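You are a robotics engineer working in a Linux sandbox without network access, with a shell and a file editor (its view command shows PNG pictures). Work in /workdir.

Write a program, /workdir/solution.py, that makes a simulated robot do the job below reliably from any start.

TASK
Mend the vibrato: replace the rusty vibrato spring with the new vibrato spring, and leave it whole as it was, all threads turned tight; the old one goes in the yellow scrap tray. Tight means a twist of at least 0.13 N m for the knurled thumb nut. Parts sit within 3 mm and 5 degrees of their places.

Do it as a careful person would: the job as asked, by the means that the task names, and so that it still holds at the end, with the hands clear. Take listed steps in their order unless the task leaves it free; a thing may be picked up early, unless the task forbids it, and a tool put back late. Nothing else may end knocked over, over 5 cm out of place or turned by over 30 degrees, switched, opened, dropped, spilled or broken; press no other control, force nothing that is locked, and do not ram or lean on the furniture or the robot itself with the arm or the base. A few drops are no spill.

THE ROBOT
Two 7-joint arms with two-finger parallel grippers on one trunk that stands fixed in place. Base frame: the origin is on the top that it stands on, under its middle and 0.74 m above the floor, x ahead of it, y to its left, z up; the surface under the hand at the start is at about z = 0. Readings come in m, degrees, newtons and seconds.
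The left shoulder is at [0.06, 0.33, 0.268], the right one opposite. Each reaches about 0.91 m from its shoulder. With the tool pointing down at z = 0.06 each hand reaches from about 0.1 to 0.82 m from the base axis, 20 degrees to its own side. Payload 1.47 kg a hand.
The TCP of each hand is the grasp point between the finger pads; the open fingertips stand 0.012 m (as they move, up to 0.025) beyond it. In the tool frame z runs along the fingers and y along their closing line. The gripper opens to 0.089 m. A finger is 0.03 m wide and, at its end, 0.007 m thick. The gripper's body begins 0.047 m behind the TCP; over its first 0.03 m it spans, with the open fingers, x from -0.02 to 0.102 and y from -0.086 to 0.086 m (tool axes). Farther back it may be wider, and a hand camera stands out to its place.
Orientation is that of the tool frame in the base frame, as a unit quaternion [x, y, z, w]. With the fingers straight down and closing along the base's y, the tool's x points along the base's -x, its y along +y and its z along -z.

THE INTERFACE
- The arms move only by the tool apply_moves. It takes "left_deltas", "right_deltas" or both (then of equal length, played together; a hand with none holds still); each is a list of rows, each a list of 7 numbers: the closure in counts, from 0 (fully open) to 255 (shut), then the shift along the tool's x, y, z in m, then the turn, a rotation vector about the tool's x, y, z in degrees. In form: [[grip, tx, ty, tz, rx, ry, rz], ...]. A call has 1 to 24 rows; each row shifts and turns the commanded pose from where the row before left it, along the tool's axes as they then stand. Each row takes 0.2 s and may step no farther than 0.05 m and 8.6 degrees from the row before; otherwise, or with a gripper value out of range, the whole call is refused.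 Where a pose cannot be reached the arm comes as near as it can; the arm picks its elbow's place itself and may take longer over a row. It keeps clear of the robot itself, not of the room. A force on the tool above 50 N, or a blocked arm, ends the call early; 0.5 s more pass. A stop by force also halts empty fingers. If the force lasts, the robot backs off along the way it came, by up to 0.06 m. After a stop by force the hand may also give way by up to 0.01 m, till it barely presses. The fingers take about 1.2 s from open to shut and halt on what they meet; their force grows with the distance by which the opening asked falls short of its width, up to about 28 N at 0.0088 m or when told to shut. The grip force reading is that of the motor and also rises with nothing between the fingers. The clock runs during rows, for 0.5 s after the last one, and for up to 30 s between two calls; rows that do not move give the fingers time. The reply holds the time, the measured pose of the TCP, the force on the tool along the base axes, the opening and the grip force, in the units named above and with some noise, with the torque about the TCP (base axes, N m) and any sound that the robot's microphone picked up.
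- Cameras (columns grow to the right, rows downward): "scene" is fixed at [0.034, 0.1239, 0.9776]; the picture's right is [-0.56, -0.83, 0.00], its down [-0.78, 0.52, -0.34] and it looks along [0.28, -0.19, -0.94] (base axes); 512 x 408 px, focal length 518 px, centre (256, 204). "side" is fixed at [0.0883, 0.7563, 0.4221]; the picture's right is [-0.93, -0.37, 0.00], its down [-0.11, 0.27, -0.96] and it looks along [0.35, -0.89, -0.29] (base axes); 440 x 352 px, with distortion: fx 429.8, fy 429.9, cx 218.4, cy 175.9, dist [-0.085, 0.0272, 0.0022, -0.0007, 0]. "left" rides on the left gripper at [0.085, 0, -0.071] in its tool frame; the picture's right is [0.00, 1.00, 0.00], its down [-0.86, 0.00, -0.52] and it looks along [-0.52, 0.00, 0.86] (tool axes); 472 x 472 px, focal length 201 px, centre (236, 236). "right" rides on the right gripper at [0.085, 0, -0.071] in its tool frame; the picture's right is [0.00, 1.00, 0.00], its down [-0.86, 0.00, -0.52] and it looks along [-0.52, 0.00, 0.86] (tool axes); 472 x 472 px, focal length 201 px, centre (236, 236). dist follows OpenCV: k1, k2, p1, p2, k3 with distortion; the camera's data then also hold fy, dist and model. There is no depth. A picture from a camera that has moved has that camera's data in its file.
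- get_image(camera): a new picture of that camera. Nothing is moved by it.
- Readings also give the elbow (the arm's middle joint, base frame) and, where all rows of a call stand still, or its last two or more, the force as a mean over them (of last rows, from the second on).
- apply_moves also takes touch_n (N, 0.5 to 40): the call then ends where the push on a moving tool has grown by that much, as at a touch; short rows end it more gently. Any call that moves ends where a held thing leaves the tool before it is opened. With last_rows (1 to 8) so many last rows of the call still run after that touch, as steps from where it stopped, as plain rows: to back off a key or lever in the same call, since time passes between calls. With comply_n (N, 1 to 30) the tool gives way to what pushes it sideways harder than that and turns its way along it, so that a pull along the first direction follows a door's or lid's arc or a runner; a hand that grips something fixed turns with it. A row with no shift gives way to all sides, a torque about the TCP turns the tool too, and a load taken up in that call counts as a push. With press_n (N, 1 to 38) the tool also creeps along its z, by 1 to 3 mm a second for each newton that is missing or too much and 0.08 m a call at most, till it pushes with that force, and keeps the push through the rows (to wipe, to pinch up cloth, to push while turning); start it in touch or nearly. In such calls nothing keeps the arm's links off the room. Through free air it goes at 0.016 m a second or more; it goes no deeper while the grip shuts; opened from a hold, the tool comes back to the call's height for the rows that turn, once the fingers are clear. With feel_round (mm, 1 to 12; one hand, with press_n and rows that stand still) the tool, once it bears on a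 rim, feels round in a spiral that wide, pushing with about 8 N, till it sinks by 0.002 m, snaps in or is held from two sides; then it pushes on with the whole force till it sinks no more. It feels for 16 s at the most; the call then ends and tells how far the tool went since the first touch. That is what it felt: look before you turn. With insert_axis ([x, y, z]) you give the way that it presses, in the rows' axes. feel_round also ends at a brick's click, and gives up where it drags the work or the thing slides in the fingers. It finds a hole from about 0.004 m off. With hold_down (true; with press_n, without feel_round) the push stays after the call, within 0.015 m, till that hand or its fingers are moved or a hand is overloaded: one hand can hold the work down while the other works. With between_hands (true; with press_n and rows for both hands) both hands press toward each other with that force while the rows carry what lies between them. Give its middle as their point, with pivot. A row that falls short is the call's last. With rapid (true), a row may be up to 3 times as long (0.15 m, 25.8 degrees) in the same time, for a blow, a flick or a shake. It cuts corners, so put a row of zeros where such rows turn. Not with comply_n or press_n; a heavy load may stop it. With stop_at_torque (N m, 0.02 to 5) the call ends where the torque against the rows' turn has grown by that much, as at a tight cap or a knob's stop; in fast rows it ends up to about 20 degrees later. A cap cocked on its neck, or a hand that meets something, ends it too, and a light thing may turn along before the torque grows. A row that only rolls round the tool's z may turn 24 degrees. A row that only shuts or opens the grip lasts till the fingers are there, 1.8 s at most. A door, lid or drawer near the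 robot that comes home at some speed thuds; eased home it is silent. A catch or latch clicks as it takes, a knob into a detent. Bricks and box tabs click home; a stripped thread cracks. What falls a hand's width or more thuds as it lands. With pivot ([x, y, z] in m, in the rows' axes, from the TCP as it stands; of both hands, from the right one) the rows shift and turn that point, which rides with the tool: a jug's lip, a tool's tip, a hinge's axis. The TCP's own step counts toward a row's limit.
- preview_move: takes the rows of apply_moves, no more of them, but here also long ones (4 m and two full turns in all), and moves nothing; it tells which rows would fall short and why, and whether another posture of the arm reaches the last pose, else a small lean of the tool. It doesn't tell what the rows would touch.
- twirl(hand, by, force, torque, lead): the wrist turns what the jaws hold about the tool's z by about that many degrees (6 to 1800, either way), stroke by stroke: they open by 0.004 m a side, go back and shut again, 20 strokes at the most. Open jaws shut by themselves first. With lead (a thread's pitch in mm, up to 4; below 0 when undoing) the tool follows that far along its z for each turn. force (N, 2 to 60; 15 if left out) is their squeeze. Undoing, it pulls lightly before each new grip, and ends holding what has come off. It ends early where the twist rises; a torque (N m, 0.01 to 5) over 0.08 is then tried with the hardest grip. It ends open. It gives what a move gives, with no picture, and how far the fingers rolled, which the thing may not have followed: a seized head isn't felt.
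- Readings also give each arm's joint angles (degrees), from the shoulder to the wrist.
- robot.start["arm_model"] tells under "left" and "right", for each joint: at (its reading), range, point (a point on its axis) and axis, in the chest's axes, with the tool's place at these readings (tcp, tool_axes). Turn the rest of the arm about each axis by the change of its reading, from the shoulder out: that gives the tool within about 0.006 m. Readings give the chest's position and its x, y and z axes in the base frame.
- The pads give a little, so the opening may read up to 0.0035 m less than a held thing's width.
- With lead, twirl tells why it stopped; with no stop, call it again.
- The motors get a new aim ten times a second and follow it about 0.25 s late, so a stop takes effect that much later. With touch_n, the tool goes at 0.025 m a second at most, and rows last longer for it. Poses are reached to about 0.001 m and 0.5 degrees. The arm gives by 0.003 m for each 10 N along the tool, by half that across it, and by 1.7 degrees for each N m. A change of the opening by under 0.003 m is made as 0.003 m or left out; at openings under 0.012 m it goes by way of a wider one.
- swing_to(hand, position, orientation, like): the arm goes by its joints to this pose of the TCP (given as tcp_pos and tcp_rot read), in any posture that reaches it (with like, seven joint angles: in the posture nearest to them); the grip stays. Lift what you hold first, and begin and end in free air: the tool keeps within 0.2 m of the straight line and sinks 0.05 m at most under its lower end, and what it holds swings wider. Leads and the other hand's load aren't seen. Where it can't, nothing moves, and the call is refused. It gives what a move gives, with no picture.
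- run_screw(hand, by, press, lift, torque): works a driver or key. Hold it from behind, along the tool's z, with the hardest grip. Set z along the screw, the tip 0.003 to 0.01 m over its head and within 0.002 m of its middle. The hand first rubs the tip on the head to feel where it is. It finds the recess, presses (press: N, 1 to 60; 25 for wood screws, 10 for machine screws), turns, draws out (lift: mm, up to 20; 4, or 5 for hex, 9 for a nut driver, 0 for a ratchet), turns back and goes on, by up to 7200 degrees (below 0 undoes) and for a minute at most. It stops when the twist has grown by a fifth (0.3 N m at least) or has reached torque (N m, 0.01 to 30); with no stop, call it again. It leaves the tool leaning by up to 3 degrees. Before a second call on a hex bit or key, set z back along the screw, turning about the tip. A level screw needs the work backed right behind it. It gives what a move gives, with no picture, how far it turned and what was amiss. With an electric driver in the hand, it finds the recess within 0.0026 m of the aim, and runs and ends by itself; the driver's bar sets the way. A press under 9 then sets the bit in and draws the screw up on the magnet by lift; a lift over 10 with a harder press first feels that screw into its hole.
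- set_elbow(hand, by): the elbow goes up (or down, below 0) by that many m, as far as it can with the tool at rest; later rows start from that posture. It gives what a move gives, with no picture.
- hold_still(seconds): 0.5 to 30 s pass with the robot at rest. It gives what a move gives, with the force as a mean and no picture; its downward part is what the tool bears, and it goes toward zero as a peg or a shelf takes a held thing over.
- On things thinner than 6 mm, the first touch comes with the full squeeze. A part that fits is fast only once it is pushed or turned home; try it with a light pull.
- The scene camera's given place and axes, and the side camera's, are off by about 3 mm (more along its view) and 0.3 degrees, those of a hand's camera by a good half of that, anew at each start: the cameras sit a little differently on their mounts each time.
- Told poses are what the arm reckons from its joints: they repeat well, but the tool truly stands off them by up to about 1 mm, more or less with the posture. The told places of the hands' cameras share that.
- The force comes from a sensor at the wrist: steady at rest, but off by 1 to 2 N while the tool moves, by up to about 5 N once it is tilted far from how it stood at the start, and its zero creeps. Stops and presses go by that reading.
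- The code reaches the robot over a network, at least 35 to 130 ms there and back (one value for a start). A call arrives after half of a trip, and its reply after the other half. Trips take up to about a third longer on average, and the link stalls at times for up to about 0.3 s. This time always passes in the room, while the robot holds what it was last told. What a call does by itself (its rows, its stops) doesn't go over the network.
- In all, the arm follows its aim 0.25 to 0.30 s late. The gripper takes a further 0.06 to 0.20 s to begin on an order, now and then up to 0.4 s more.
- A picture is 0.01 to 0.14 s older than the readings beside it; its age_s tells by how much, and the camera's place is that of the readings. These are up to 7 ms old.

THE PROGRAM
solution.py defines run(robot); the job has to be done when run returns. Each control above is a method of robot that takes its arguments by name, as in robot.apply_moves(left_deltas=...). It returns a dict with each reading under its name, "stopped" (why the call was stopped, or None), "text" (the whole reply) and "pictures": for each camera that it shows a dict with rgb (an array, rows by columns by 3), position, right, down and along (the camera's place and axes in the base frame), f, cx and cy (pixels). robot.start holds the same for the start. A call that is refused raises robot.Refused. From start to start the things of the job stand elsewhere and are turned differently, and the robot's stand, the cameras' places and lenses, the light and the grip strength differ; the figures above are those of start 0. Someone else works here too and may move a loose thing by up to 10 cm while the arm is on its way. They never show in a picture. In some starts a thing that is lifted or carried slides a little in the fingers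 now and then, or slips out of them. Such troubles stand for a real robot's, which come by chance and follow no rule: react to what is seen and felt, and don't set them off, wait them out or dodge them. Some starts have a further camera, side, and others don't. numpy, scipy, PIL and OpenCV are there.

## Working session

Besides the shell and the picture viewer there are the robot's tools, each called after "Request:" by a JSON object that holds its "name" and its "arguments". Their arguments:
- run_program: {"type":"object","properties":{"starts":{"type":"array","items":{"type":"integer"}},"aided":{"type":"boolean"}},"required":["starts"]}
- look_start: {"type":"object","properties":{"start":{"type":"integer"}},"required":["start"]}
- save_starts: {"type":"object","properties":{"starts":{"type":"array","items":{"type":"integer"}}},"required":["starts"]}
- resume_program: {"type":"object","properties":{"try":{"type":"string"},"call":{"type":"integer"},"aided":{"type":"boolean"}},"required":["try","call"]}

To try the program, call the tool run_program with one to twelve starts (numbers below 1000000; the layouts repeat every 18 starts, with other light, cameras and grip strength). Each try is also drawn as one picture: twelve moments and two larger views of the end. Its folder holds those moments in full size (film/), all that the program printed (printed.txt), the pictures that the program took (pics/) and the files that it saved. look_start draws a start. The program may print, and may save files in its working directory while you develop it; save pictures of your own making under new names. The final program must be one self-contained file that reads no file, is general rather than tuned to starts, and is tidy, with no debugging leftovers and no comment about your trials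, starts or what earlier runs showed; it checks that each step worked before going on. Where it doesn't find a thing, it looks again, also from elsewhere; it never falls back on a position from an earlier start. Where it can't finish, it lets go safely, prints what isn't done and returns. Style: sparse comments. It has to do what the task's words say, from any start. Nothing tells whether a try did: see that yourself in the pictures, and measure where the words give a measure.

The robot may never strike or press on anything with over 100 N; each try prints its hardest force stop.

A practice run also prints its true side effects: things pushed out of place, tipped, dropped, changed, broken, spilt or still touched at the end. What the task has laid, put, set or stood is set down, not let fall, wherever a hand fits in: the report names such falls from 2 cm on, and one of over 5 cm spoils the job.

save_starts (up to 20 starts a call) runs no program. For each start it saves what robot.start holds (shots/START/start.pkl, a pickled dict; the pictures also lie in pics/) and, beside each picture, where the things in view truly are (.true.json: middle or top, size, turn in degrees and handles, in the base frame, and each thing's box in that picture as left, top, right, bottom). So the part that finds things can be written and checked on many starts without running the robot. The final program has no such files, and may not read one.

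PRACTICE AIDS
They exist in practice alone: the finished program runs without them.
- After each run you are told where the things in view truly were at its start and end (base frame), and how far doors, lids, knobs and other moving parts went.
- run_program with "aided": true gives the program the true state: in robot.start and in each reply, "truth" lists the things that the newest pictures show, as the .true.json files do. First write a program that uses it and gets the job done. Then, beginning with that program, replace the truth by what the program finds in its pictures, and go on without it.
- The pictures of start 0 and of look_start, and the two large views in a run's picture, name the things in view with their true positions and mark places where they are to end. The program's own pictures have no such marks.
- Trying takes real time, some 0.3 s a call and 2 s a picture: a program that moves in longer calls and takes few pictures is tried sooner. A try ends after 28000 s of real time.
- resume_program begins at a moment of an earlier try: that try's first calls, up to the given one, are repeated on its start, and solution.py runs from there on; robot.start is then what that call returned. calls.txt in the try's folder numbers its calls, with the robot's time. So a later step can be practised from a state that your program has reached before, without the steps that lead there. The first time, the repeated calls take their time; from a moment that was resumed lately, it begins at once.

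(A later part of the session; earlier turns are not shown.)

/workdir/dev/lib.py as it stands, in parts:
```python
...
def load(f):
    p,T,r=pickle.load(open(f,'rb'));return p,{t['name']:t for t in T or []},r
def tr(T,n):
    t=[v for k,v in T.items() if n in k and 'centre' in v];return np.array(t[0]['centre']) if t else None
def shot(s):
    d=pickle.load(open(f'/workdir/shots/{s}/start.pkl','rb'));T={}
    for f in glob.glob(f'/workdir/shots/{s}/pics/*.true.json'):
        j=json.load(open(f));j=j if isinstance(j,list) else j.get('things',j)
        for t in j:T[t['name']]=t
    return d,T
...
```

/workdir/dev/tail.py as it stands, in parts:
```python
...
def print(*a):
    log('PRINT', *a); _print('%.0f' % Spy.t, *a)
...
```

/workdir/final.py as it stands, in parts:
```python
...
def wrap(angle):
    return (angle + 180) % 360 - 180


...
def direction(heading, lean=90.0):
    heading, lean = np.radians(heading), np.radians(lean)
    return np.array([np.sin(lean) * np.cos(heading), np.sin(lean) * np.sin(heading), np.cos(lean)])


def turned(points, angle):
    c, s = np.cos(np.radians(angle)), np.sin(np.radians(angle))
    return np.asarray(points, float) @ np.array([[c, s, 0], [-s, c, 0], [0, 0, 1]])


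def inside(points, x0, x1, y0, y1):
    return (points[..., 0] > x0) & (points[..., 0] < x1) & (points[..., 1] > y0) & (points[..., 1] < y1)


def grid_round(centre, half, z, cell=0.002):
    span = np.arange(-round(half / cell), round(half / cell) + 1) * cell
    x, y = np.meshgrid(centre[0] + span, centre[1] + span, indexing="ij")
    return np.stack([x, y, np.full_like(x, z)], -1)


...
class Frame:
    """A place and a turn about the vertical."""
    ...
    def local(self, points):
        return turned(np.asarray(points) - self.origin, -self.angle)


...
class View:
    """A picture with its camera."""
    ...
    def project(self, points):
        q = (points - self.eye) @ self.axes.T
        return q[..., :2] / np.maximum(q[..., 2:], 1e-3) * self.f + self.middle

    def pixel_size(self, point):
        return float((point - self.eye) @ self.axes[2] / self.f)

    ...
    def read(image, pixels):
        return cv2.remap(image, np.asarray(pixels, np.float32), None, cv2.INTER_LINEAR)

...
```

```bash
cd /workdir && for f in dev/tail.py dev/m_drop.py dev/m1.py dev/st.sh dev/build.sh dev/t5.py dev/lib.py dev/show.py dev/br.sh dev/ed.py dev/maps.py; do echo "=== $f"; cat $f; done
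```

```text
=== dev/tail.py


# ======== development only
import pickle, time as _time, traceback
np.set_printoptions(suppress=True, precision=4, linewidth=200)
_LOG = open('log.txt', 'w')
def log(*a): _print(*a, file=_LOG, flush=True)
_print = print
def print(*a):
    log('PRINT', *a); _print('%.0f' % Spy.t, *a)
class Spy:
    T = {}; n = 0; t = 0; hook = None
    def __init__(s, robot): s.r = robot; s.start = robot.start; s.Refused = robot.Refused
    def __getattr__(s, name):
        def f(**k):
            if s.hook: s.hook(name, k)
            r = getattr(s.r, name)(**k); Spy.n += 1
            if r.get('truth'): Spy.T = {t['name']: t for t in r['truth']}
            if name == 'get_image':
                p = r['pictures'][k['camera']]; nm = '%03d_%s' % (Spy.n, k['camera'])
                q = dict(p); h = getattr(Spy.job, k['camera'], None) if k['camera'] != 'scene' else None
                if h: q['position'] = np.array(p['position']) - h.rotation.apply(h.lens_error)
                pickle.dump((q, r.get('truth'), {}), open(nm + '.pkl', 'wb')); log(Spy.n, '   pic', nm)
            elif name == 'preview_move':
                if 'short' in r['text']: log(Spy.n, '   preview', r['text'][:130])
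            else:
                h = k.get('hand') or ('left' if 'left_deltas' in k else 'right'); Spy.t = r['time_s']
                ex = [l[:110] for l in r['text'].split('\n') if not l.startswith(('left_', 'right_', 'chest', 'time_s', 'left joints', 'right joints', 'stopped', 'stops so far'))]
                o = {a: b for a, b in k.items() if a in ('touch_n', 'press_n', 'by')}
                log(Spy.n, '  ', h[0], r['time_s'], name[:5], len(k.get(h + '_deltas', [])), o or '', r[h + '_tcp_pos'], 'Fz', r[h + '_contact_force'][2], 'op', r[h + '_opening'], 'J', [int(j) for j in r[h + '_joint angles']], (r['stopped'] or '').replace('the force on the tool changed by as much as was asked', 'TOUCH')[:85], ex or '')
            return r
        return f
KEY = {NUT: 'knurled thumb nut', WASHER: 'fibre washer', ARM: 'vibrato arm', OLD_SPRING: 'rusty vibrato spring', NEW_SPRING: 'new vibrato spring'}
def truth(part):
    t = Spy.T.get(KEY[part])
    if not t: return None
    c = np.array(t['centre'])
    if part is ARM: c = c + 0.043 * direction(t['yaw'])
    return c, t['yaw'], t['tilt']
def _show(x):
    if isinstance(x, (Hand, Part)): return x.name
    if isinstance(x, tuple): return [_show(i) for i in x]
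    if isinstance(x, Sighting): return 'S(%s lean %.0f head %.1f q %.2f)' % (x.centre, x.lean, x.heading, x.quality)
    if isinstance(x, Pose): return 'P(%s %.0f %.0f)' % (x.position, x.yaw, x.tilt)
    if isinstance(x, (View, list)): return ''
    if isinstance(x, float): return round(x, 4)
    return x
def _wrap(name):
    f = getattr(Job, name)
    def g(self, *a, **k):
        if name not in ('choose', 'register', 'stack_height', 'find_tray'): log('>', name, *[_show(x) for x in a if name != 'choose'], _time.strftime('%M:%S'))
        r = f(self, *a, **k); ex = ''
        if name == 'inspect':
            t = truth(a[1]); ex = t and ('truth', t, 'err', r and ((r.centre - t[0]) * 1e3).round(1))
        if name in ('register', 'calibrate', 'find_block'):
            t = Spy.T.get('vibrato tailpiece'); ex = (self.block.origin, round(self.block.angle, 2), t and (t['centre'], t['yaw']))
            if name == 'calibrate': ex += (a[0].lens_error * 1e3,)
            if name == 'register' and a[0].held and truth(a[0].held):
                h = a[0]; t = truth(h.held); ex += ('in hand', (h.rotation.inv().apply(t[0] - h.position) * 1e3).round(1), t[1:], 'thought', (h.offset * 1e3).round(1))
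        if name == 'find_tray': t = Spy.T.get('yellow scrap tray'); ex = (self.tray, t and (t['centre'], t['yaw']))
        if r is not None or ex: log('<', name, _show(r), ex)
        return r
    setattr(Job, name, g)
for _n in 'find_block calibrate register find_tray inspect choose grasp take_from_stud set_down stack_height seat put_on_stud tighten recover'.split(): _wrap(_n)
PARTS = {p.name: p for p in KEY}
def dump(job):
    fr = lambda f: f and (f.origin.tolist(), float(f.angle))
    d = dict(scrapped=job.scrapped, block=fr(job.block), tray=fr(job.tray), stack={p.name: z for p, z in job.stack.items()},
             loose={p.name: (s.centre.tolist(), s.lean, s.heading, s.quality) for p, s in job.loose.items()},
             hands=[(h.lens_error.tolist(), h.closure, h.resting) for h in job.hands], model=job.robot.start['arm_model'])
    pickle.dump(d, open('state_%03d.st' % Spy.n, 'wb')); log('STATE', Spy.n)
def restore(job, d):
    fr = lambda f: f and Frame(np.array(f[0]), f[1])
    job.block, job.tray = fr(d['block']), fr(d['tray']); job.stack = {PARTS[n]: z for n, z in d['stack'].items()}
    job.loose = {PARTS[n]: Sighting(np.array(s[0]), *s[1:]) for n, s in d['loose'].items()}
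    job.prepared = True; job.scrapped = d.get('scrapped', OLD_SPRING not in job.stack)
    for h, (e, c, r) in zip(job.hands, d['hands']): h.lens_error, h.closure, h.resting = np.array(e), c, r
_next = Job.next_step
def next_step(self):
    if self.prepared and getattr(Spy, 'dumped', 0) != Spy.n: dump(self); Spy.dumped = Spy.n
    return _next(self)
Job.next_step = next_step
STATE = None
def main(job): job.run()
def run(robot):
    if STATE: robot.start.setdefault('arm_model', STATE['model']); Spy.n = STATE['n']
    Spy.job = Job(Spy(robot)); t0 = _time.time()
    if STATE: restore(Spy.job, STATE)
    try: main(Spy.job); log('REAL', _time.time() - t0, _time.process_time())
    except Exception: log(traceback.format_exc()); raise
=== dev/m_drop.py

def toss(job, hand, rng, part, box):
    p = job.block.at([rng.uniform(*box[:2]), rng.uniform(*box[2:]), CRUISE_Z])
    tilt = rng.choice([0, -15, -30, -45]); yaw = job.work_yaw(hand) + rng.uniform(-50, 50)
    try:
        hand.travel(hand.pose(p, yaw, tilt)); hand.held = None; hand.set_opening(0.045); hand.lost = part
    except Setback as e: print(e)
    job.recover(); hand.move(hand.pose(hand.position, yaw)); job.robot.hold_still(seconds=1.5)
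    return p
def drops(job, part, box, n, seed):
    rng = np.random.default_rng(seed); hand = None
    for k in range(n):
        t0 = Spy.t; n0 = Spy.n
        for attempt in range(4):
            try:
                hand = job.fetch(part, attempt == 2); break
            except (Setback, job.robot.Refused) as e:
                print('  ', e); job.recover(); hand = None
        print(k, 'got' if hand else 'FAILED', 'calls', n0, Spy.n)
        if not hand: return
        toss(job, hand, rng, part, box)
        job.look_at(hand, hand.position, 0.05, 0, 0.2); t = truth(part)
        print('   landed', t and (job.block.local(t[0]).round(3), t[1:]))
=== dev/m1.py
def cheat_find(job, part, swap=False):
    hand = job.use(job.left)
    if not truth(part): job.scene(); job.look_at(hand, job.block.at([0.05, 0.1, 0]), 0.05, 0, 0.25)
    t = truth(part); return hand, t
def main(job):
    rng = np.random.default_rng(3)
    for k in range(8):
        try:
            hand = job.fetch(ARM, False)
        except Setback as e:
            print(e); job.recover(); continue
        f = rng.uniform(0, 1); p = job.block.at([0.11 * f, 0.155 * f, CRUISE_Z])
        hand.travel(hand.pose(p, job.block.angle + 90 - hand.handle)); hand.held = None; hand.set_opening(0.045); hand.lost = ARM
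        job.recover(); job.look_at(hand, hand.position, 0.05, 0, 0.2); t = truth(ARM)
        print(Spy.n, 'dropped at %.2f' % f, t and (job.block.local(t[0]).round(3), t[1:]))
=== dev/st.sh
# st.sh state-file main.py
cd /workdir; python -c "
import pickle,sys;d=pickle.load(open('$1','rb'));d['n']=int('$1'[-6:-3]);print('\nSTATE = pickle.loads(%r)'%pickle.dumps(d))" > dev/_state.py; shift; sh dev/build.sh dev/tail.py dev/_state.py "$@"
=== dev/build.sh
cd /workdir; cat src/*.py > final.py; cat final.py "$@" > solution.py; python -c "import ast;ast.parse(open('solution.py').read())" && wc -l final.py
=== dev/t5.py
exec(open('/workdir/dev/lib.py').read())
import time,re
np.set_printoptions(precision=1)
H=np.arange(0.005,0.095,0.008)
KEY={NUT:'nut',WASHER:'washer',ARM:'vibrato arm',OLD_SPRING:'rusty',NEW_SPRING:'new vib'}
def test(files,part,off=(0.005,-0.004,0)):
    V=[];c=None
    for f in files:
        p,T,r=load(f);V.append(View(p))
        t=[v for k,v in T.items() if KEY[part] in k]
        if t:tt=t[0];c=np.array(tt['centre'])
    if c is None:return
    t=time.time()
    if part is ARM:c=c+0.043*direction(tt['yaw'])
    o=None
    for g in islice(part.spots(V,c+off,0.03,H),3):
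        o=part.examine(V,g)
        if o:break
    print(files[0][5:-4].ljust(22),part.name,None if o is None else ((o.centre-c)*1e3,round(o.lean),round(o.heading,1),round(o.quality,2)),tt['tilt'],tt['yaw'],round(time.time()-t,1))
if __name__=='__main__':
  for d in sorted(sum((glob.glob(a) for a in sys.argv[1:]),[])):
    L=open(d+'/log.txt').read()
    for nm,seg in re.findall(r'> inspect \w+ ([a-z ]+) S(.*?)< inspect',L,re.S):
        part=[p for p in KEY if p.name==nm][0];P=re.findall(r'pic (\w+)',seg)
        lead=np.array(seg[2:seg.index(']')].split(),float);c=tr(load(d+'/'+P[0]+'.pkl')[1],KEY[part])
        if c is not None and gap(c,lead)<0.08:test([d+'/'+n+'.pkl' for n in P[:2]],part)
=== dev/lib.py
import glob,pickle,os,sys,json
import numpy as np,cv2
np.set_printoptions(suppress=True,precision=4,linewidth=200)
exec(''.join(open(f).read() for f in sorted(glob.glob('/workdir/src/[ab]*.py'))))
def load(f):
    p,T,r=pickle.load(open(f,'rb'));return p,{t['name']:t for t in T or []},r
def tr(T,n):
    t=[v for k,v in T.items() if n in k and 'centre' in v];return np.array(t[0]['centre']) if t else None
def shot(s):
    d=pickle.load(open(f'/workdir/shots/{s}/start.pkl','rb'));T={}
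    for f in glob.glob(f'/workdir/shots/{s}/pics/*.true.json'):
        j=json.load(open(f));j=j if isinstance(j,list) else j.get('things',j)
        for t in j:T[t['name']]=t
    return d,T
def toolR(v):
    y=v.axes[0];x=-0.8556*v.axes[1]-0.5176*v.axes[2];return np.array([x,y,np.cross(x,y)]).T
=== dev/show.py
import sys,pickle,cv2,numpy as np
# show.py out cols size pkl...
out,cols,size=sys.argv[1],int(sys.argv[2]),int(sys.argv[3]);ims=[]
for f in sys.argv[4:]:
    p=pickle.load(open(f,'rb'))[0];im=p['rgb'][:,:,::-1];s=size/max(im.shape[:2])
    im=cv2.resize(im,None,fx=s,fy=s,interpolation=cv2.INTER_CUBIC if s>1 else cv2.INTER_AREA);im=(255*(im/255.)**0.8).astype(np.uint8)
    cv2.putText(im,f.split('start')[-1][:-4],(3,14),0,0.5,(0,255,255),1);ims.append(im)
W=np.zeros((size*((len(ims)+cols-1)//cols),size*cols,3),np.uint8)
for k,i in enumerate(ims):W[k//cols*size:k//cols*size+i.shape[0],k%cols*size:k%cols*size+i.shape[1]]=i
cv2.imwrite(out,W)
=== dev/br.sh
# br.sh log [pattern]: brief log
grep -v -e '   pic' -e '^[0-9]' -e STATE -e '> recover' -e '^< grasp' "$1" | grep -E "${2:-.}" | sed 's/array//g; s/np.float64//g; s/ [0-9][0-9]:[0-9][0-9]$//; s/  */ /g; s/(\[/[/g; s/\])/]/g' | cut -c1-190
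=== dev/ed.py
def sub(f,a,b):
    s=open(f).read();assert s.count(a)==1,(f,s.count(a),a);open(f,'w').write(s.replace(a,b))
def cut(f,a,z,b):
    s=open(f).read();assert s.count(a)==1,(f,s.count(a),a);i=s.index(a);j=s.index(z,i+1);open(f,'w').write(s[:i]+b+s[j:])
A='/workdir/src/a_head.py';B='/workdir/src/b_vision.py';C='/workdir/src/c_hand.py';D='/workdir/src/d_job.py'
=== dev/maps.py
exec(open('/workdir/dev/lib.py').read())
# maps.py material key cols files
mat=globals()[sys.argv[1]];key=sys.argv[2];cols=int(sys.argv[3]);ims=[]
for f in sys.argv[4:]:
    p,T,r=load(f);v=View(p);c=tr(T,key)
    if c is None:continue
    u=v.project(c);h=0.026/v.pixel_size(c);g=np.linspace(-h,h,150)
    G=np.stack(np.meshgrid(g,g),-1)+u
    grey=lambda m:np.repeat((np.clip(v.read(m.astype(np.float32),G),0,1)*255).astype(np.uint8)[...,None],3,2)
    a=(255*(v.read(p['rgb'],G)[:,:,::-1]/255.)**0.7).astype(np.uint8);cv2.putText(a,f.split('start')[-1][:-4],(2,11),0,0.4,(0,255,255),1)
    ims.append(np.hstack([a,grey(v.yellow),grey(v.colour(mat))]))
while len(ims)%cols:ims.append(ims[0]*0)
cv2.imwrite('v.png',np.vstack([np.hstack(ims[i:i+cols]) for i in range(0,len(ims),cols)]))
```

```bash
cd /workdir && ls runs/019_start2/*.pkl | head -40; cat runs/019_start2/printed.txt | head -30; sh dev/br.sh runs/019_start2/log.txt | head -50
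```

```text
runs/019_start2/122_left.pkl
runs/019_start2/124_left.pkl
runs/019_start2/134_left.pkl
runs/019_start2/136_left.pkl
runs/019_start2/138_left.pkl
runs/019_start2/140_left.pkl
runs/019_start2/142_left.pkl
runs/019_start2/144_left.pkl
runs/019_start2/146_left.pkl
runs/019_start2/148_left.pkl
runs/019_start2/150_left.pkl
runs/019_start2/152_left.pkl
runs/019_start2/166_left.pkl
runs/019_start2/168_left.pkl
runs/019_start2/178_left.pkl
runs/019_start2/180_left.pkl
runs/019_start2/182_left.pkl
runs/019_start2/184_left.pkl
runs/019_start2/186_left.pkl
runs/019_start2/188_left.pkl
runs/019_start2/191_scene.pkl
runs/019_start2/193_left.pkl
runs/019_start2/195_left.pkl
runs/019_start2/197_left.pkl
runs/019_start2/200_left.pkl
runs/019_start2/203_left.pkl
runs/019_start2/205_left.pkl
runs/019_start2/208_left.pkl
runs/019_start2/213_right.pkl
runs/019_start2/215_right.pkl
runs/019_start2/218_right.pkl
runs/019_start2/220_scene.pkl
runs/019_start2/222_left.pkl
runs/019_start2/224_left.pkl
runs/019_start2/226_left.pkl
runs/019_start2/228_left.pkl
runs/019_start2/230_left.pkl
runs/019_start2/232_left.pkl
runs/019_start2/234_left.pkl
runs/019_start2/239_right.pkl
386 134 dropped at 0.09 (array([0.049, 0.02 , 0.048]), (-97.0, 5))
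456 178 dropped at 0.24 (array([0.019, 0.045, 0.043]), (-77.0, 22))
550 the vibrato arm was not found
594 the vibrato arm was not found
623 the vibrato arm was not found
668 the vibrato arm was not found
713 the vibrato arm was not found
739 the vibrato arm was not found
> inspect left vibrato arm S[0.3898 0.235 0.0194] lean 0 head 90.2 q 1.00)
< inspect S[0.3883 0.2343 0.0172] lean 1 head 89.6 q 0.77) ('truth', ([0.39 , 0.236, 0.017], -90.0, 0), 'err', [-1.7, -1.7, 0.2])
> grasp left vibrato arm S[0.3883 0.2343 0.0172] lean 1 head 89.6 q 0.77)
< choose P[0.3883 0.2343 0.0382] 90 0) 
PRINT 134 dropped at 0.09 ([0.049, 0.02 , 0.048], (-97.0, 5))
> inspect left vibrato arm S[0.3501 0.2153 0.02 ] lean 0 head 260.0 q 0.00)
< inspect None ('truth', ([0.3308, 0.1013, 0.048 ], -97.0, 5), 'err', None)
> inspect left vibrato arm S[0.2921 0.0953 0.012 ] lean 0 head 0.0 q 0.00)
< inspect S[0.3291 0.0997 0.0459] lean 6 head 82.8 q 0.64) ('truth', ([0.3308, 0.1013, 0.048 ], -97.0, 5), 'err', [-1.7, -1.6, -2.1])
> grasp left vibrato arm S[0.3291 0.0997 0.0459] lean 6 head 82.8 q 0.64)
< choose P[0.3289 0.098 0.0679] 83 -14) 
> set_down left 
< choose P[0.3924 0.2346 0.0389] 90 -14) 
> inspect left vibrato arm S[0.3931 0.2357 0.0237] lean 0 head 89.9 q 1.00)
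< inspect S[0.3921 0.2368 0.0172] lean 1 head 89.6 q 0.77) ('truth', ([0.393, 0.238, 0.017], -90.0, 0), 'err', [-0.9, -1.2, 0.2])
> grasp left vibrato arm S[0.3921 0.2368 0.0172] lean 1 head 89.6 q 0.77)
< choose P[0.3921 0.2368 0.0382] 90 0) 
PRINT 178 dropped at 0.24 ([0.019, 0.045, 0.043], (-77.0, 22))
> inspect left vibrato arm S[0.3077 0.1181 0.012 ] lean 0 head 0.0 q 0.00)
< inspect None ('truth', ([0.3017, 0.1261, 0.043 ], -77.0, 22), 'err', None)
> inspect left vibrato arm S[0.0422 0.6332 0.02 ] lean 0 head 312.0 q 0.00)
< inspect None ('truth', ([0.3017, 0.1261, 0.043 ], -77.0, 22), 'err', None)
PRINT the vibrato arm was not found
> inspect left vibrato arm S[0.2782 0.2232 0.02 ] lean 0 head 100.0 q 0.00)
< inspect None ('truth', ([0.3017, 0.1261, 0.043 ], -77.0, 22), 'err', None)
PRINT the vibrato arm was not found
PRINT the vibrato arm was not found
> inspect left vibrato arm S[0.2782 0.2232 0.02 ] lean 0 head 100.0 q 0.00)
< inspect None ('truth', ([0.3017, 0.1261, 0.043 ], -77.0, 22), 'err', None)
PRINT the vibrato arm was not found
> inspect left vibrato arm S[0.2782 0.2232 0.02 ] lean 0 head 100.0 q 0.00)
< inspect None ('truth', ([0.3017, 0.1261, 0.043 ], -77.0, 22), 'err', None)
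PRINT the vibrato arm was not found
PRINT the vibrato arm was not found
REAL 940.6391146183014 105.917913838
```

```bash
cd /workdir/runs/019_start2 && python ../../dev/show.py ../../v.png 3 472 178_left.pkl 180_left.pkl 182_left.pkl 184_left.pkl 186_left.pkl 191_scene.pkl
```

```text
(no output)
```

View /workdir/v.png

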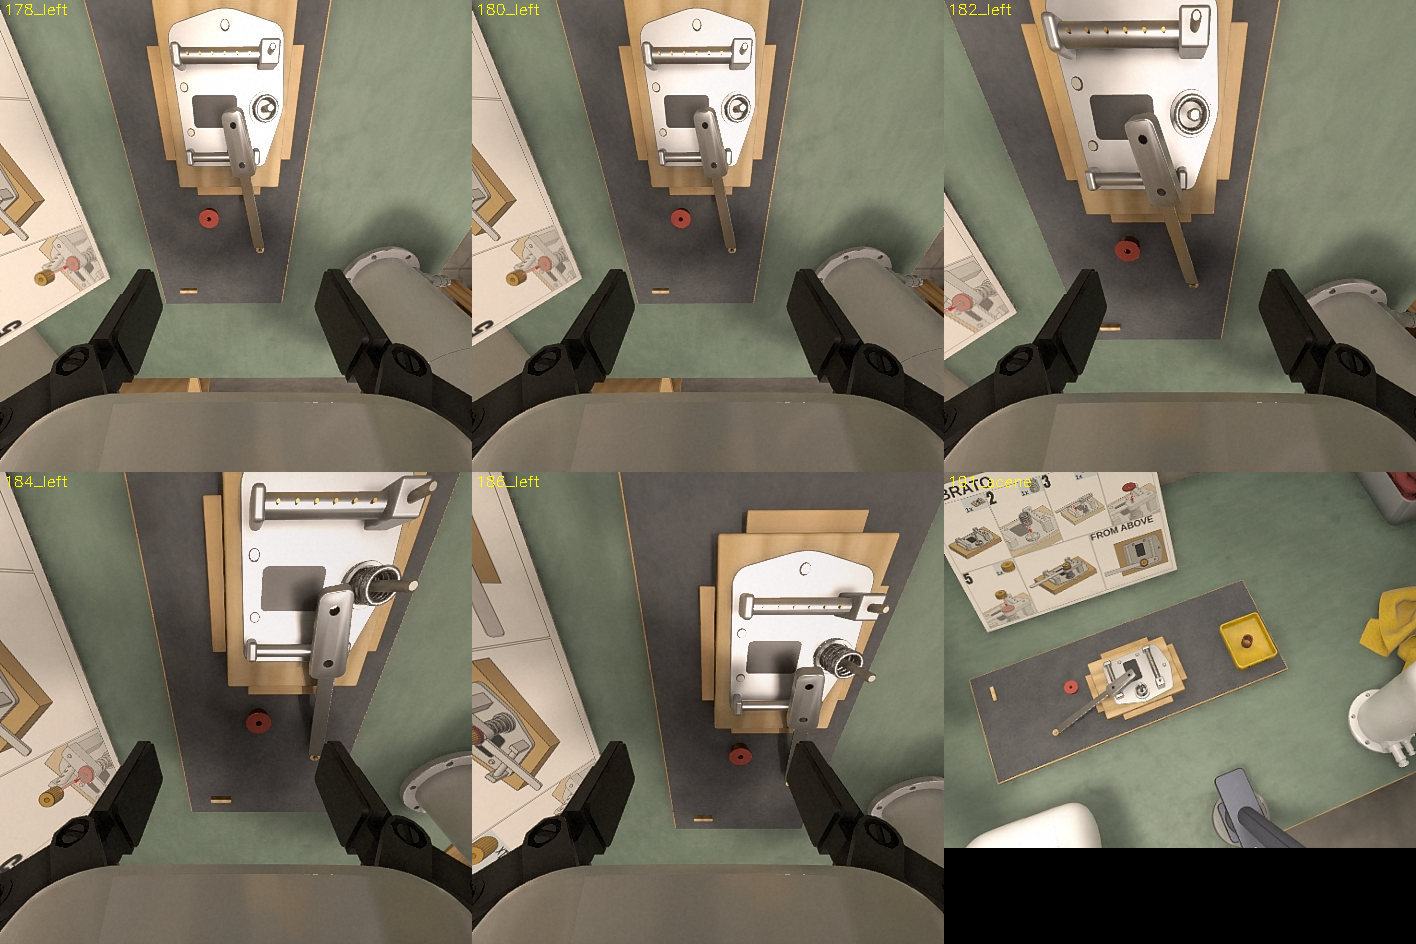

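```bash
cd /workdir && cat > /tmp/c.py <<'E'
exec(open('/workdir/dev/lib.py').read())
ims=[]
for s in (0,3,5,8):
    d,T=shot(s)
    if 'side' not in d['pictures']: continue
    p=d['pictures']['side'];v=View(p);t=T['vibrato arm'];c=np.array(t['centre']);print(s,t)
    u=v.project(c);h=0.11/v.pixel_size(c)
    G=np.stack(np.meshgrid(np.linspace(-h,h,700),np.linspace(-h/2,h/2,350)),-1)+u
    ims.append(cv2.remap(p['rgb'],G.astype(np.float32),None,cv2.INTER_CUBIC)[:,:,::-1])
for f in ['122_left','124_left','166_left','168_left']:
    p,T,r=load(f'runs/019_start2/{f}.pkl');v=View(p);c=tr(T,'vibrato arm')
    u=v.project(c);h=0.11/v.pixel_size(c)
    G=np.stack(np.meshgrid(np.linspace(-h/2,h/2,350),np.linspace(-h,h,700)),-1)+u
    ims.append(np.rot90(cv2.remap(p['rgb'],G.astype(np.float32),None,cv2.INTER_CUBIC)[:,:,::-1]))
ims=ims[:2]+ims[-4:-2]
cv2.imwrite('v.png',np.vstack([np.hstack(ims[i:i+2]) for i in range(0,len(ims),2)]))
E
python /tmp/c.py
```

```text
0 {'name': 'vibrato arm', 'centre': [0.282, 0.073, 0.066], 'size': [0.184, 0.022, 0.01], 'yaw': -90.0, 'tilt': 0, 'foot_top_z': [0.061, 0.071], 'box': [163, 91, 290, 112]}
3 {'name': 'vibrato arm', 'centre': [0.232, 0.023, 0.066], 'size': [0.184, 0.022, 0.01], 'yaw': -90.0, 'tilt': 0, 'foot_top_z': [0.061, 0.071]}
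5 {'name': 'vibrato arm', 'centre': [0.282, 0.123, 0.066], 'size': [0.184, 0.022, 0.01], 'yaw': -90.0, 'tilt': 0, 'foot_top_z': [0.061, 0.071], 'box': [86, 48, 250, 78]}
8 {'name': 'vibrato arm', 'centre': [0.282, 0.123, 0.066], 'size': [0.184, 0.022, 0.01], 'yaw': -90.0, 'tilt': 0, 'foot_top_z': [0.061, 0.071], 'box': [137, 122, 255, 140]}
```

View /workdir/v.png

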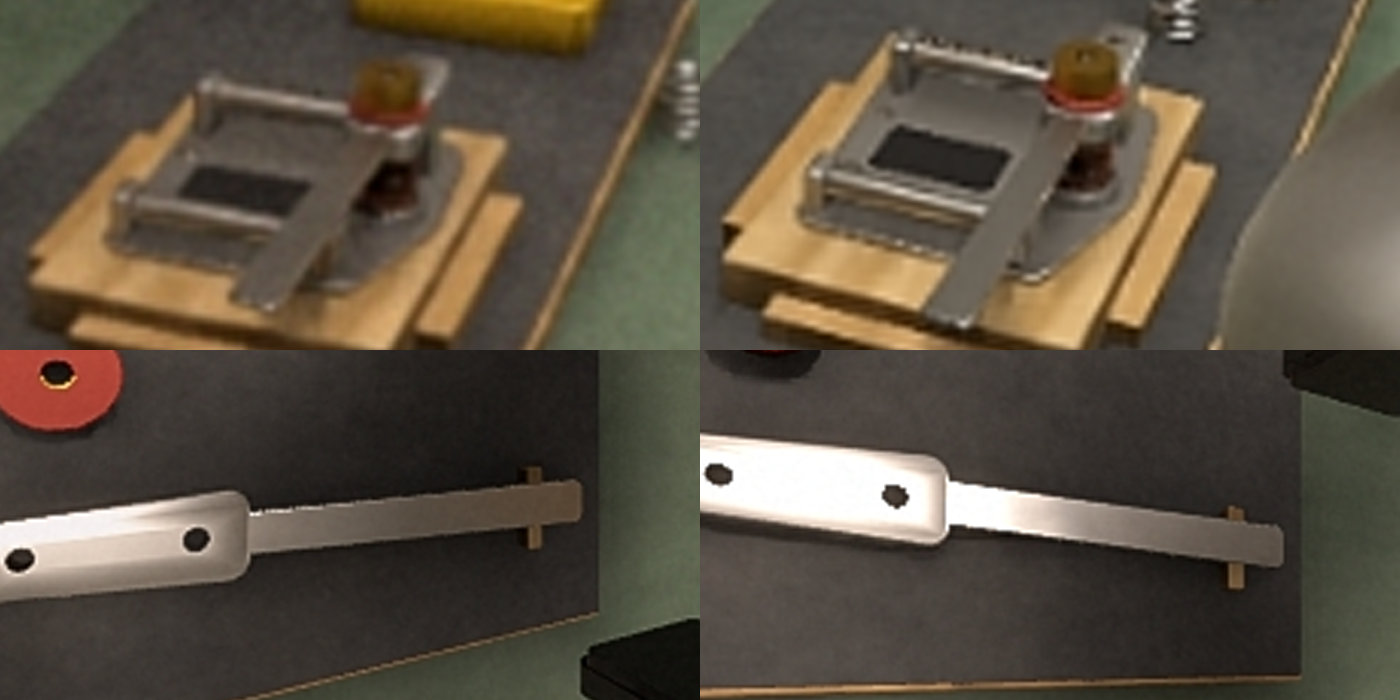

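```bash
cd /workdir && cat > dev/t11.py <<'E'
exec(open('/workdir/dev/lib.py').read())
import time
def hole(t):
    a=np.radians(t['tilt']);return np.array(t['centre'])+0.043*np.cos(a)*direction(t['yaw'])
SIDE=[(-0.048, 0.009), (0.009, 0.0125),(0.013, 0.006), (0.133, 0.008)]
def strips(view,centre,half,z,n=4):
    grid=grid_round(centre,half,z);pix=view.project(grid)
    plan=view.read(view.root,pix)
    valid=view.read(np.ones(view.warm.shape,np.float32),pix)
    valid=cv2.erode(valid,np.ones((3,3)))>0.99
    dx,dy=(cv2.Sobel(plan,-1,*o,scale=0.25) for o in ((0,1),(1,0)))
    grey=view.plan(colourless,grid)
    window=grid_round((0,0),0.14,0)
    best=np.zeros(grid.shape[:2]);head=best.copy()
    for angle in np.arange(0,360,2.5):
        c,s,_=direction(angle)
        across,along=(np.linalg.norm(a,axis=-1) for a in (c*dy-s*dx,c*dx+s*dy))
        edge=(np.maximum(across-2*along,0)/(across+1.0)*valid).astype(np.float32)
        loc=turned(window,-angle);x,y=loc[...,0],loc[...,1]
        w=np.interp(x,*zip(*SIDE),left=1,right=1)
        sc=[]
        for side in (-1,1):
            k=np.maximum(0,1-np.abs(y-side*w)/0.002).astype(np.float32)
            sc.append(cv2.filter2D(edge,-1,k/k.sum(),borderType=cv2.BORDER_CONSTANT))
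        k=((np.abs(y)<w-0.002)&(w<1)).astype(np.float32)
        g=cv2.filter2D(grey,-1,k/k.sum(),borderType=cv2.BORDER_CONSTANT)
        sc=np.minimum(*sc)*g
        head[sc>best]=angle;best=np.maximum(best,sc)
    for _ in range(n):
        i=np.unravel_index(best.argmax(),best.shape);f=Frame(grid[i],head[i]);yield f,best[i]
        best[inside(f.local(grid),-0.03,0.03,-0.01,0.01)&(abs(wrap(head-f.angle))<15)]=0
if __name__=='__main__':
  for f in sys.argv[1:]:
    p,T,r=load(f);v=View(p);t=T.get('vibrato arm')
    if not t: continue
    h=hole(t);t0=time.time()
    hp=v.eye+(h-v.eye)*(v.eye[2]-0.035)/(v.eye[2]-h[2])
    out=[(round(float(s),2),(fr.local(hp)[:2]*1e3).round().tolist(),round(wrap(fr.angle-t['yaw']-180))) for fr,s in strips(v,h+[0.02,0.03,0],0.45 if 'scene' in f else 0.25,0.035)]
    print(f[5:-4],t['tilt'],h[2].round(3),out,round(time.time()-t0,1))
E
python dev/t11.py runs/019_start2/{122,124,134,136,146,148,150,152,178,182,184,186,188}_left.pkl runs/019_start2/191_scene.pkl
```

```text
019_start2/122_left 0 0.017 [(0.61, [-4.0, -0.0], 0), (0.46, [100.0, 2.0], 178), (0.44, [26.0, -0.0], 0), (0.4, [-152.0, -16.0], -35)] 1.7
019_start2/124_left 0 0.017 [(0.66, [-2.0, -2.0], 0), (0.49, [28.0, -2.0], 0), (0.47, [110.0, 2.0], -180), (0.43, [-201.0, 43.0], -35)] 1.6
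019_start2/134_left 5 0.048 [(0.55, [-10.0, -2.0], 0), (0.44, [21.0, -2.0], 0), (0.44, [40.0, 94.0], -173), (0.42, [101.0, 4.0], 177)] 1.7
019_start2/136_left 5 0.048 [(0.55, [-10.0, -2.0], 0), (0.44, [102.0, 4.0], 177), (0.44, [21.0, -2.0], 0), (0.43, [38.0, 94.0], -173)] 1.8
019_start2/146_left 5 0.048 [(0.54, [-4.0, -2.0], -3), (0.45, [27.0, -2.0], -3), (0.45, [89.0, 2.0], 177), (0.43, [40.0, 97.0], -173)] 1.7
019_start2/148_left 5 0.048 [(0.51, [-4.0, -1.0], 2), (0.44, [101.0, 3.0], 180), (0.4, [133.0, 4.0], 180), (0.39, [26.0, 0.0], 2)] 1.7
019_start2/150_left 5 0.048 [(0.5, [-8.0, -2.0], 2), (0.43, [22.0, -1.0], 2), (0.39, [250.0, -103.0], 154), (0.39, [-132.0, 94.0], -28)] 1.7
019_start2/152_left 5 0.048 [(0.39, [-232.0, -26.0], -40), (0.35, [140.0, -154.0], -173), (0.34, [199.0, -3.0], 154), (0.34, [-59.0, -3.0], -28)] 1.8
019_start2/178_left 22 0.043 [(0.43, [12.0, 58.0], 164), (0.42, [6.0, -1.0], 0), (0.37, [46.0, 62.0], 167), (0.36, [81.0, -61.0], -10)] 1.6
019_start2/182_left 22 0.043 [(0.42, [29.0, 61.0], 167), (0.39, [-146.0, 21.0], -48), (0.35, [273.0, -31.0], 134), (0.35, [59.0, -62.0], -16)] 1.8
019_start2/184_left 22 0.043 [(0.42, [-190.0, 91.0], -48), (0.37, [304.0, -102.0], 134), (0.35, [27.0, 50.0], 164), (0.34, [236.0, -18.0], -158)] 1.8
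019_start2/186_left 22 0.043 [(0.38, [-151.0, 134.0], -48), (0.33, [189.0, -0.0], -158), (0.33, [-50.0, 6.0], 24), (0.33, [95.0, -48.0], -13)] 1.8
019_start2/188_left 22 0.043 [(0.4, [7.0, 63.0], 167), (0.38, [-225.0, 13.0], -60), (0.37, [113.0, -63.0], -13), (0.36, [-95.0, 39.0], -48)] 1.6
019_start2/191_scene 22 0.043 [(0.44, [-329.0, 155.0], -116), (0.44, [419.0, -138.0], 62), (0.39, [450.0, -138.0], 62), (0.39, [-2.0, 8.0], 4)] 3.9
```

```bash
cd /workdir && cat > dev/t12.py <<'E'
exec(open('/workdir/dev/lib.py').read())
import time
from itertools import permutations
def hole(t):
    a=np.radians(t['tilt']);return np.array(t['centre'])+0.043*np.cos(a)*direction(t['yaw'])
def pits(view,grid):
    here=view.read(view.root[...,1],view.project(grid))
    round_=np.min([view.read(view.root[...,1],view.project(grid+0.0052*direction(a))) for a in range(0,360,45)],0)
    depth=(round_-here)/(round_+1)*(here>0)
    peaks=(depth>=cv2.dilate(depth,np.ones((7,7))))&(depth>0.04)
    o=np.argsort(-depth[peaks])
    return grid[peaks][o],depth[peaks][o]
if __name__=='__main__':
  for f in sys.argv[1:]:
    p,T,r=load(f);v=View(p);t=T.get('vibrato arm')
    if not t or t['centre'][2]>0.06: continue
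    h=hole(t);t0=time.time()
    if t['tilt']>10:h[2]+=0.043*np.sin(np.radians(t['tilt']))
    h[2]+=0.005
    u=v.project(h)
    if not(20<u[0]<450 and 20<u[1]<380):continue
    pl=lambda h:v.eye+(h-v.eye)*(v.eye[2]-0.035)/(v.eye[2]-h[2])
    P,d=pits(v,grid_round(h,0.45 if 'scene' in f else 0.25,0.035,0.0012))
    out=[]
    for q in (h,h+0.038*direction(t['yaw'],90-t['tilt'])):
        e=np.linalg.norm(P-pl(q),axis=1);i=e.argmin();out.append((int(i),round(float(d[i]),2),round(e[i]*1e3)))
    print(f[5:-4],t['tilt'],h[2].round(3),len(P),out,round(time.time()-t0,1))
E
python dev/t12.py runs/019_start2/{122,124,134,136,146,148,150,152,178,182,184,186,188}_left.pkl runs/01[3-9]*/*_scene.pkl | awk 'NR<14 || NR%3==0'
```

```text
019_start2/122_left 0 0.022 60 [(2, 0.44, 2), (0, 0.52, 3)] 0.1
019_start2/124_left 0 0.022 82 [(2, 0.48, 2), (1, 0.51, 3)] 0.1
019_start2/134_left 5 0.053 72 [(17, 0.12, 2), (9, 0.17, 4)] 0.1
019_start2/136_left 5 0.053 70 [(12, 0.14, 4), (37, 0.06, 5)] 0.1
019_start2/146_left 5 0.053 89 [(2, 0.34, 5), (75, 0.05, 5)] 0.1
019_start2/148_left 5 0.053 129 [(0, 0.44, 3), (1, 0.4, 5)] 0.1
019_start2/150_left 5 0.053 118 [(0, 0.62, 3), (1, 0.5, 7)] 0.1
019_start2/152_left 5 0.053 112 [(1, 0.52, 5), (92, 0.05, 7)] 0.1
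019_start2/178_left 22 0.064 63 [(6, 0.28, 3), (1, 0.48, 5)] 0.1
019_start2/182_left 22 0.064 99 [(7, 0.28, 5), (0, 0.59, 5)] 0.1
019_start2/184_left 22 0.064 96 [(2, 0.42, 5), (0, 0.57, 7)] 0.1
019_start2/186_left 22 0.064 105 [(7, 0.21, 6), (0, 0.64, 12)] 0.1
019_start2/188_left 22 0.064 117 [(2, 0.5, 6), (22, 0.12, 7)] 0.1
013_start0/117_scene 0 0.022 270 [(0, 0.47, 7), (2, 0.37, 8)] 0.2
015_start28/095_scene 0 0.022 225 [(1, 0.4, 6), (2, 0.33, 8)] 0.2
016_start27/093_scene 0 0.022 145 [(1, 0.32, 11), (2, 0.28, 11)] 0.2
019_start2/246_scene 22 0.064 212 [(0, 0.42, 3), (1, 0.41, 1)] 0.2
019_start2/314_scene 22 0.064 214 [(0, 0.43, 3), (1, 0.41, 1)] 0.2
```

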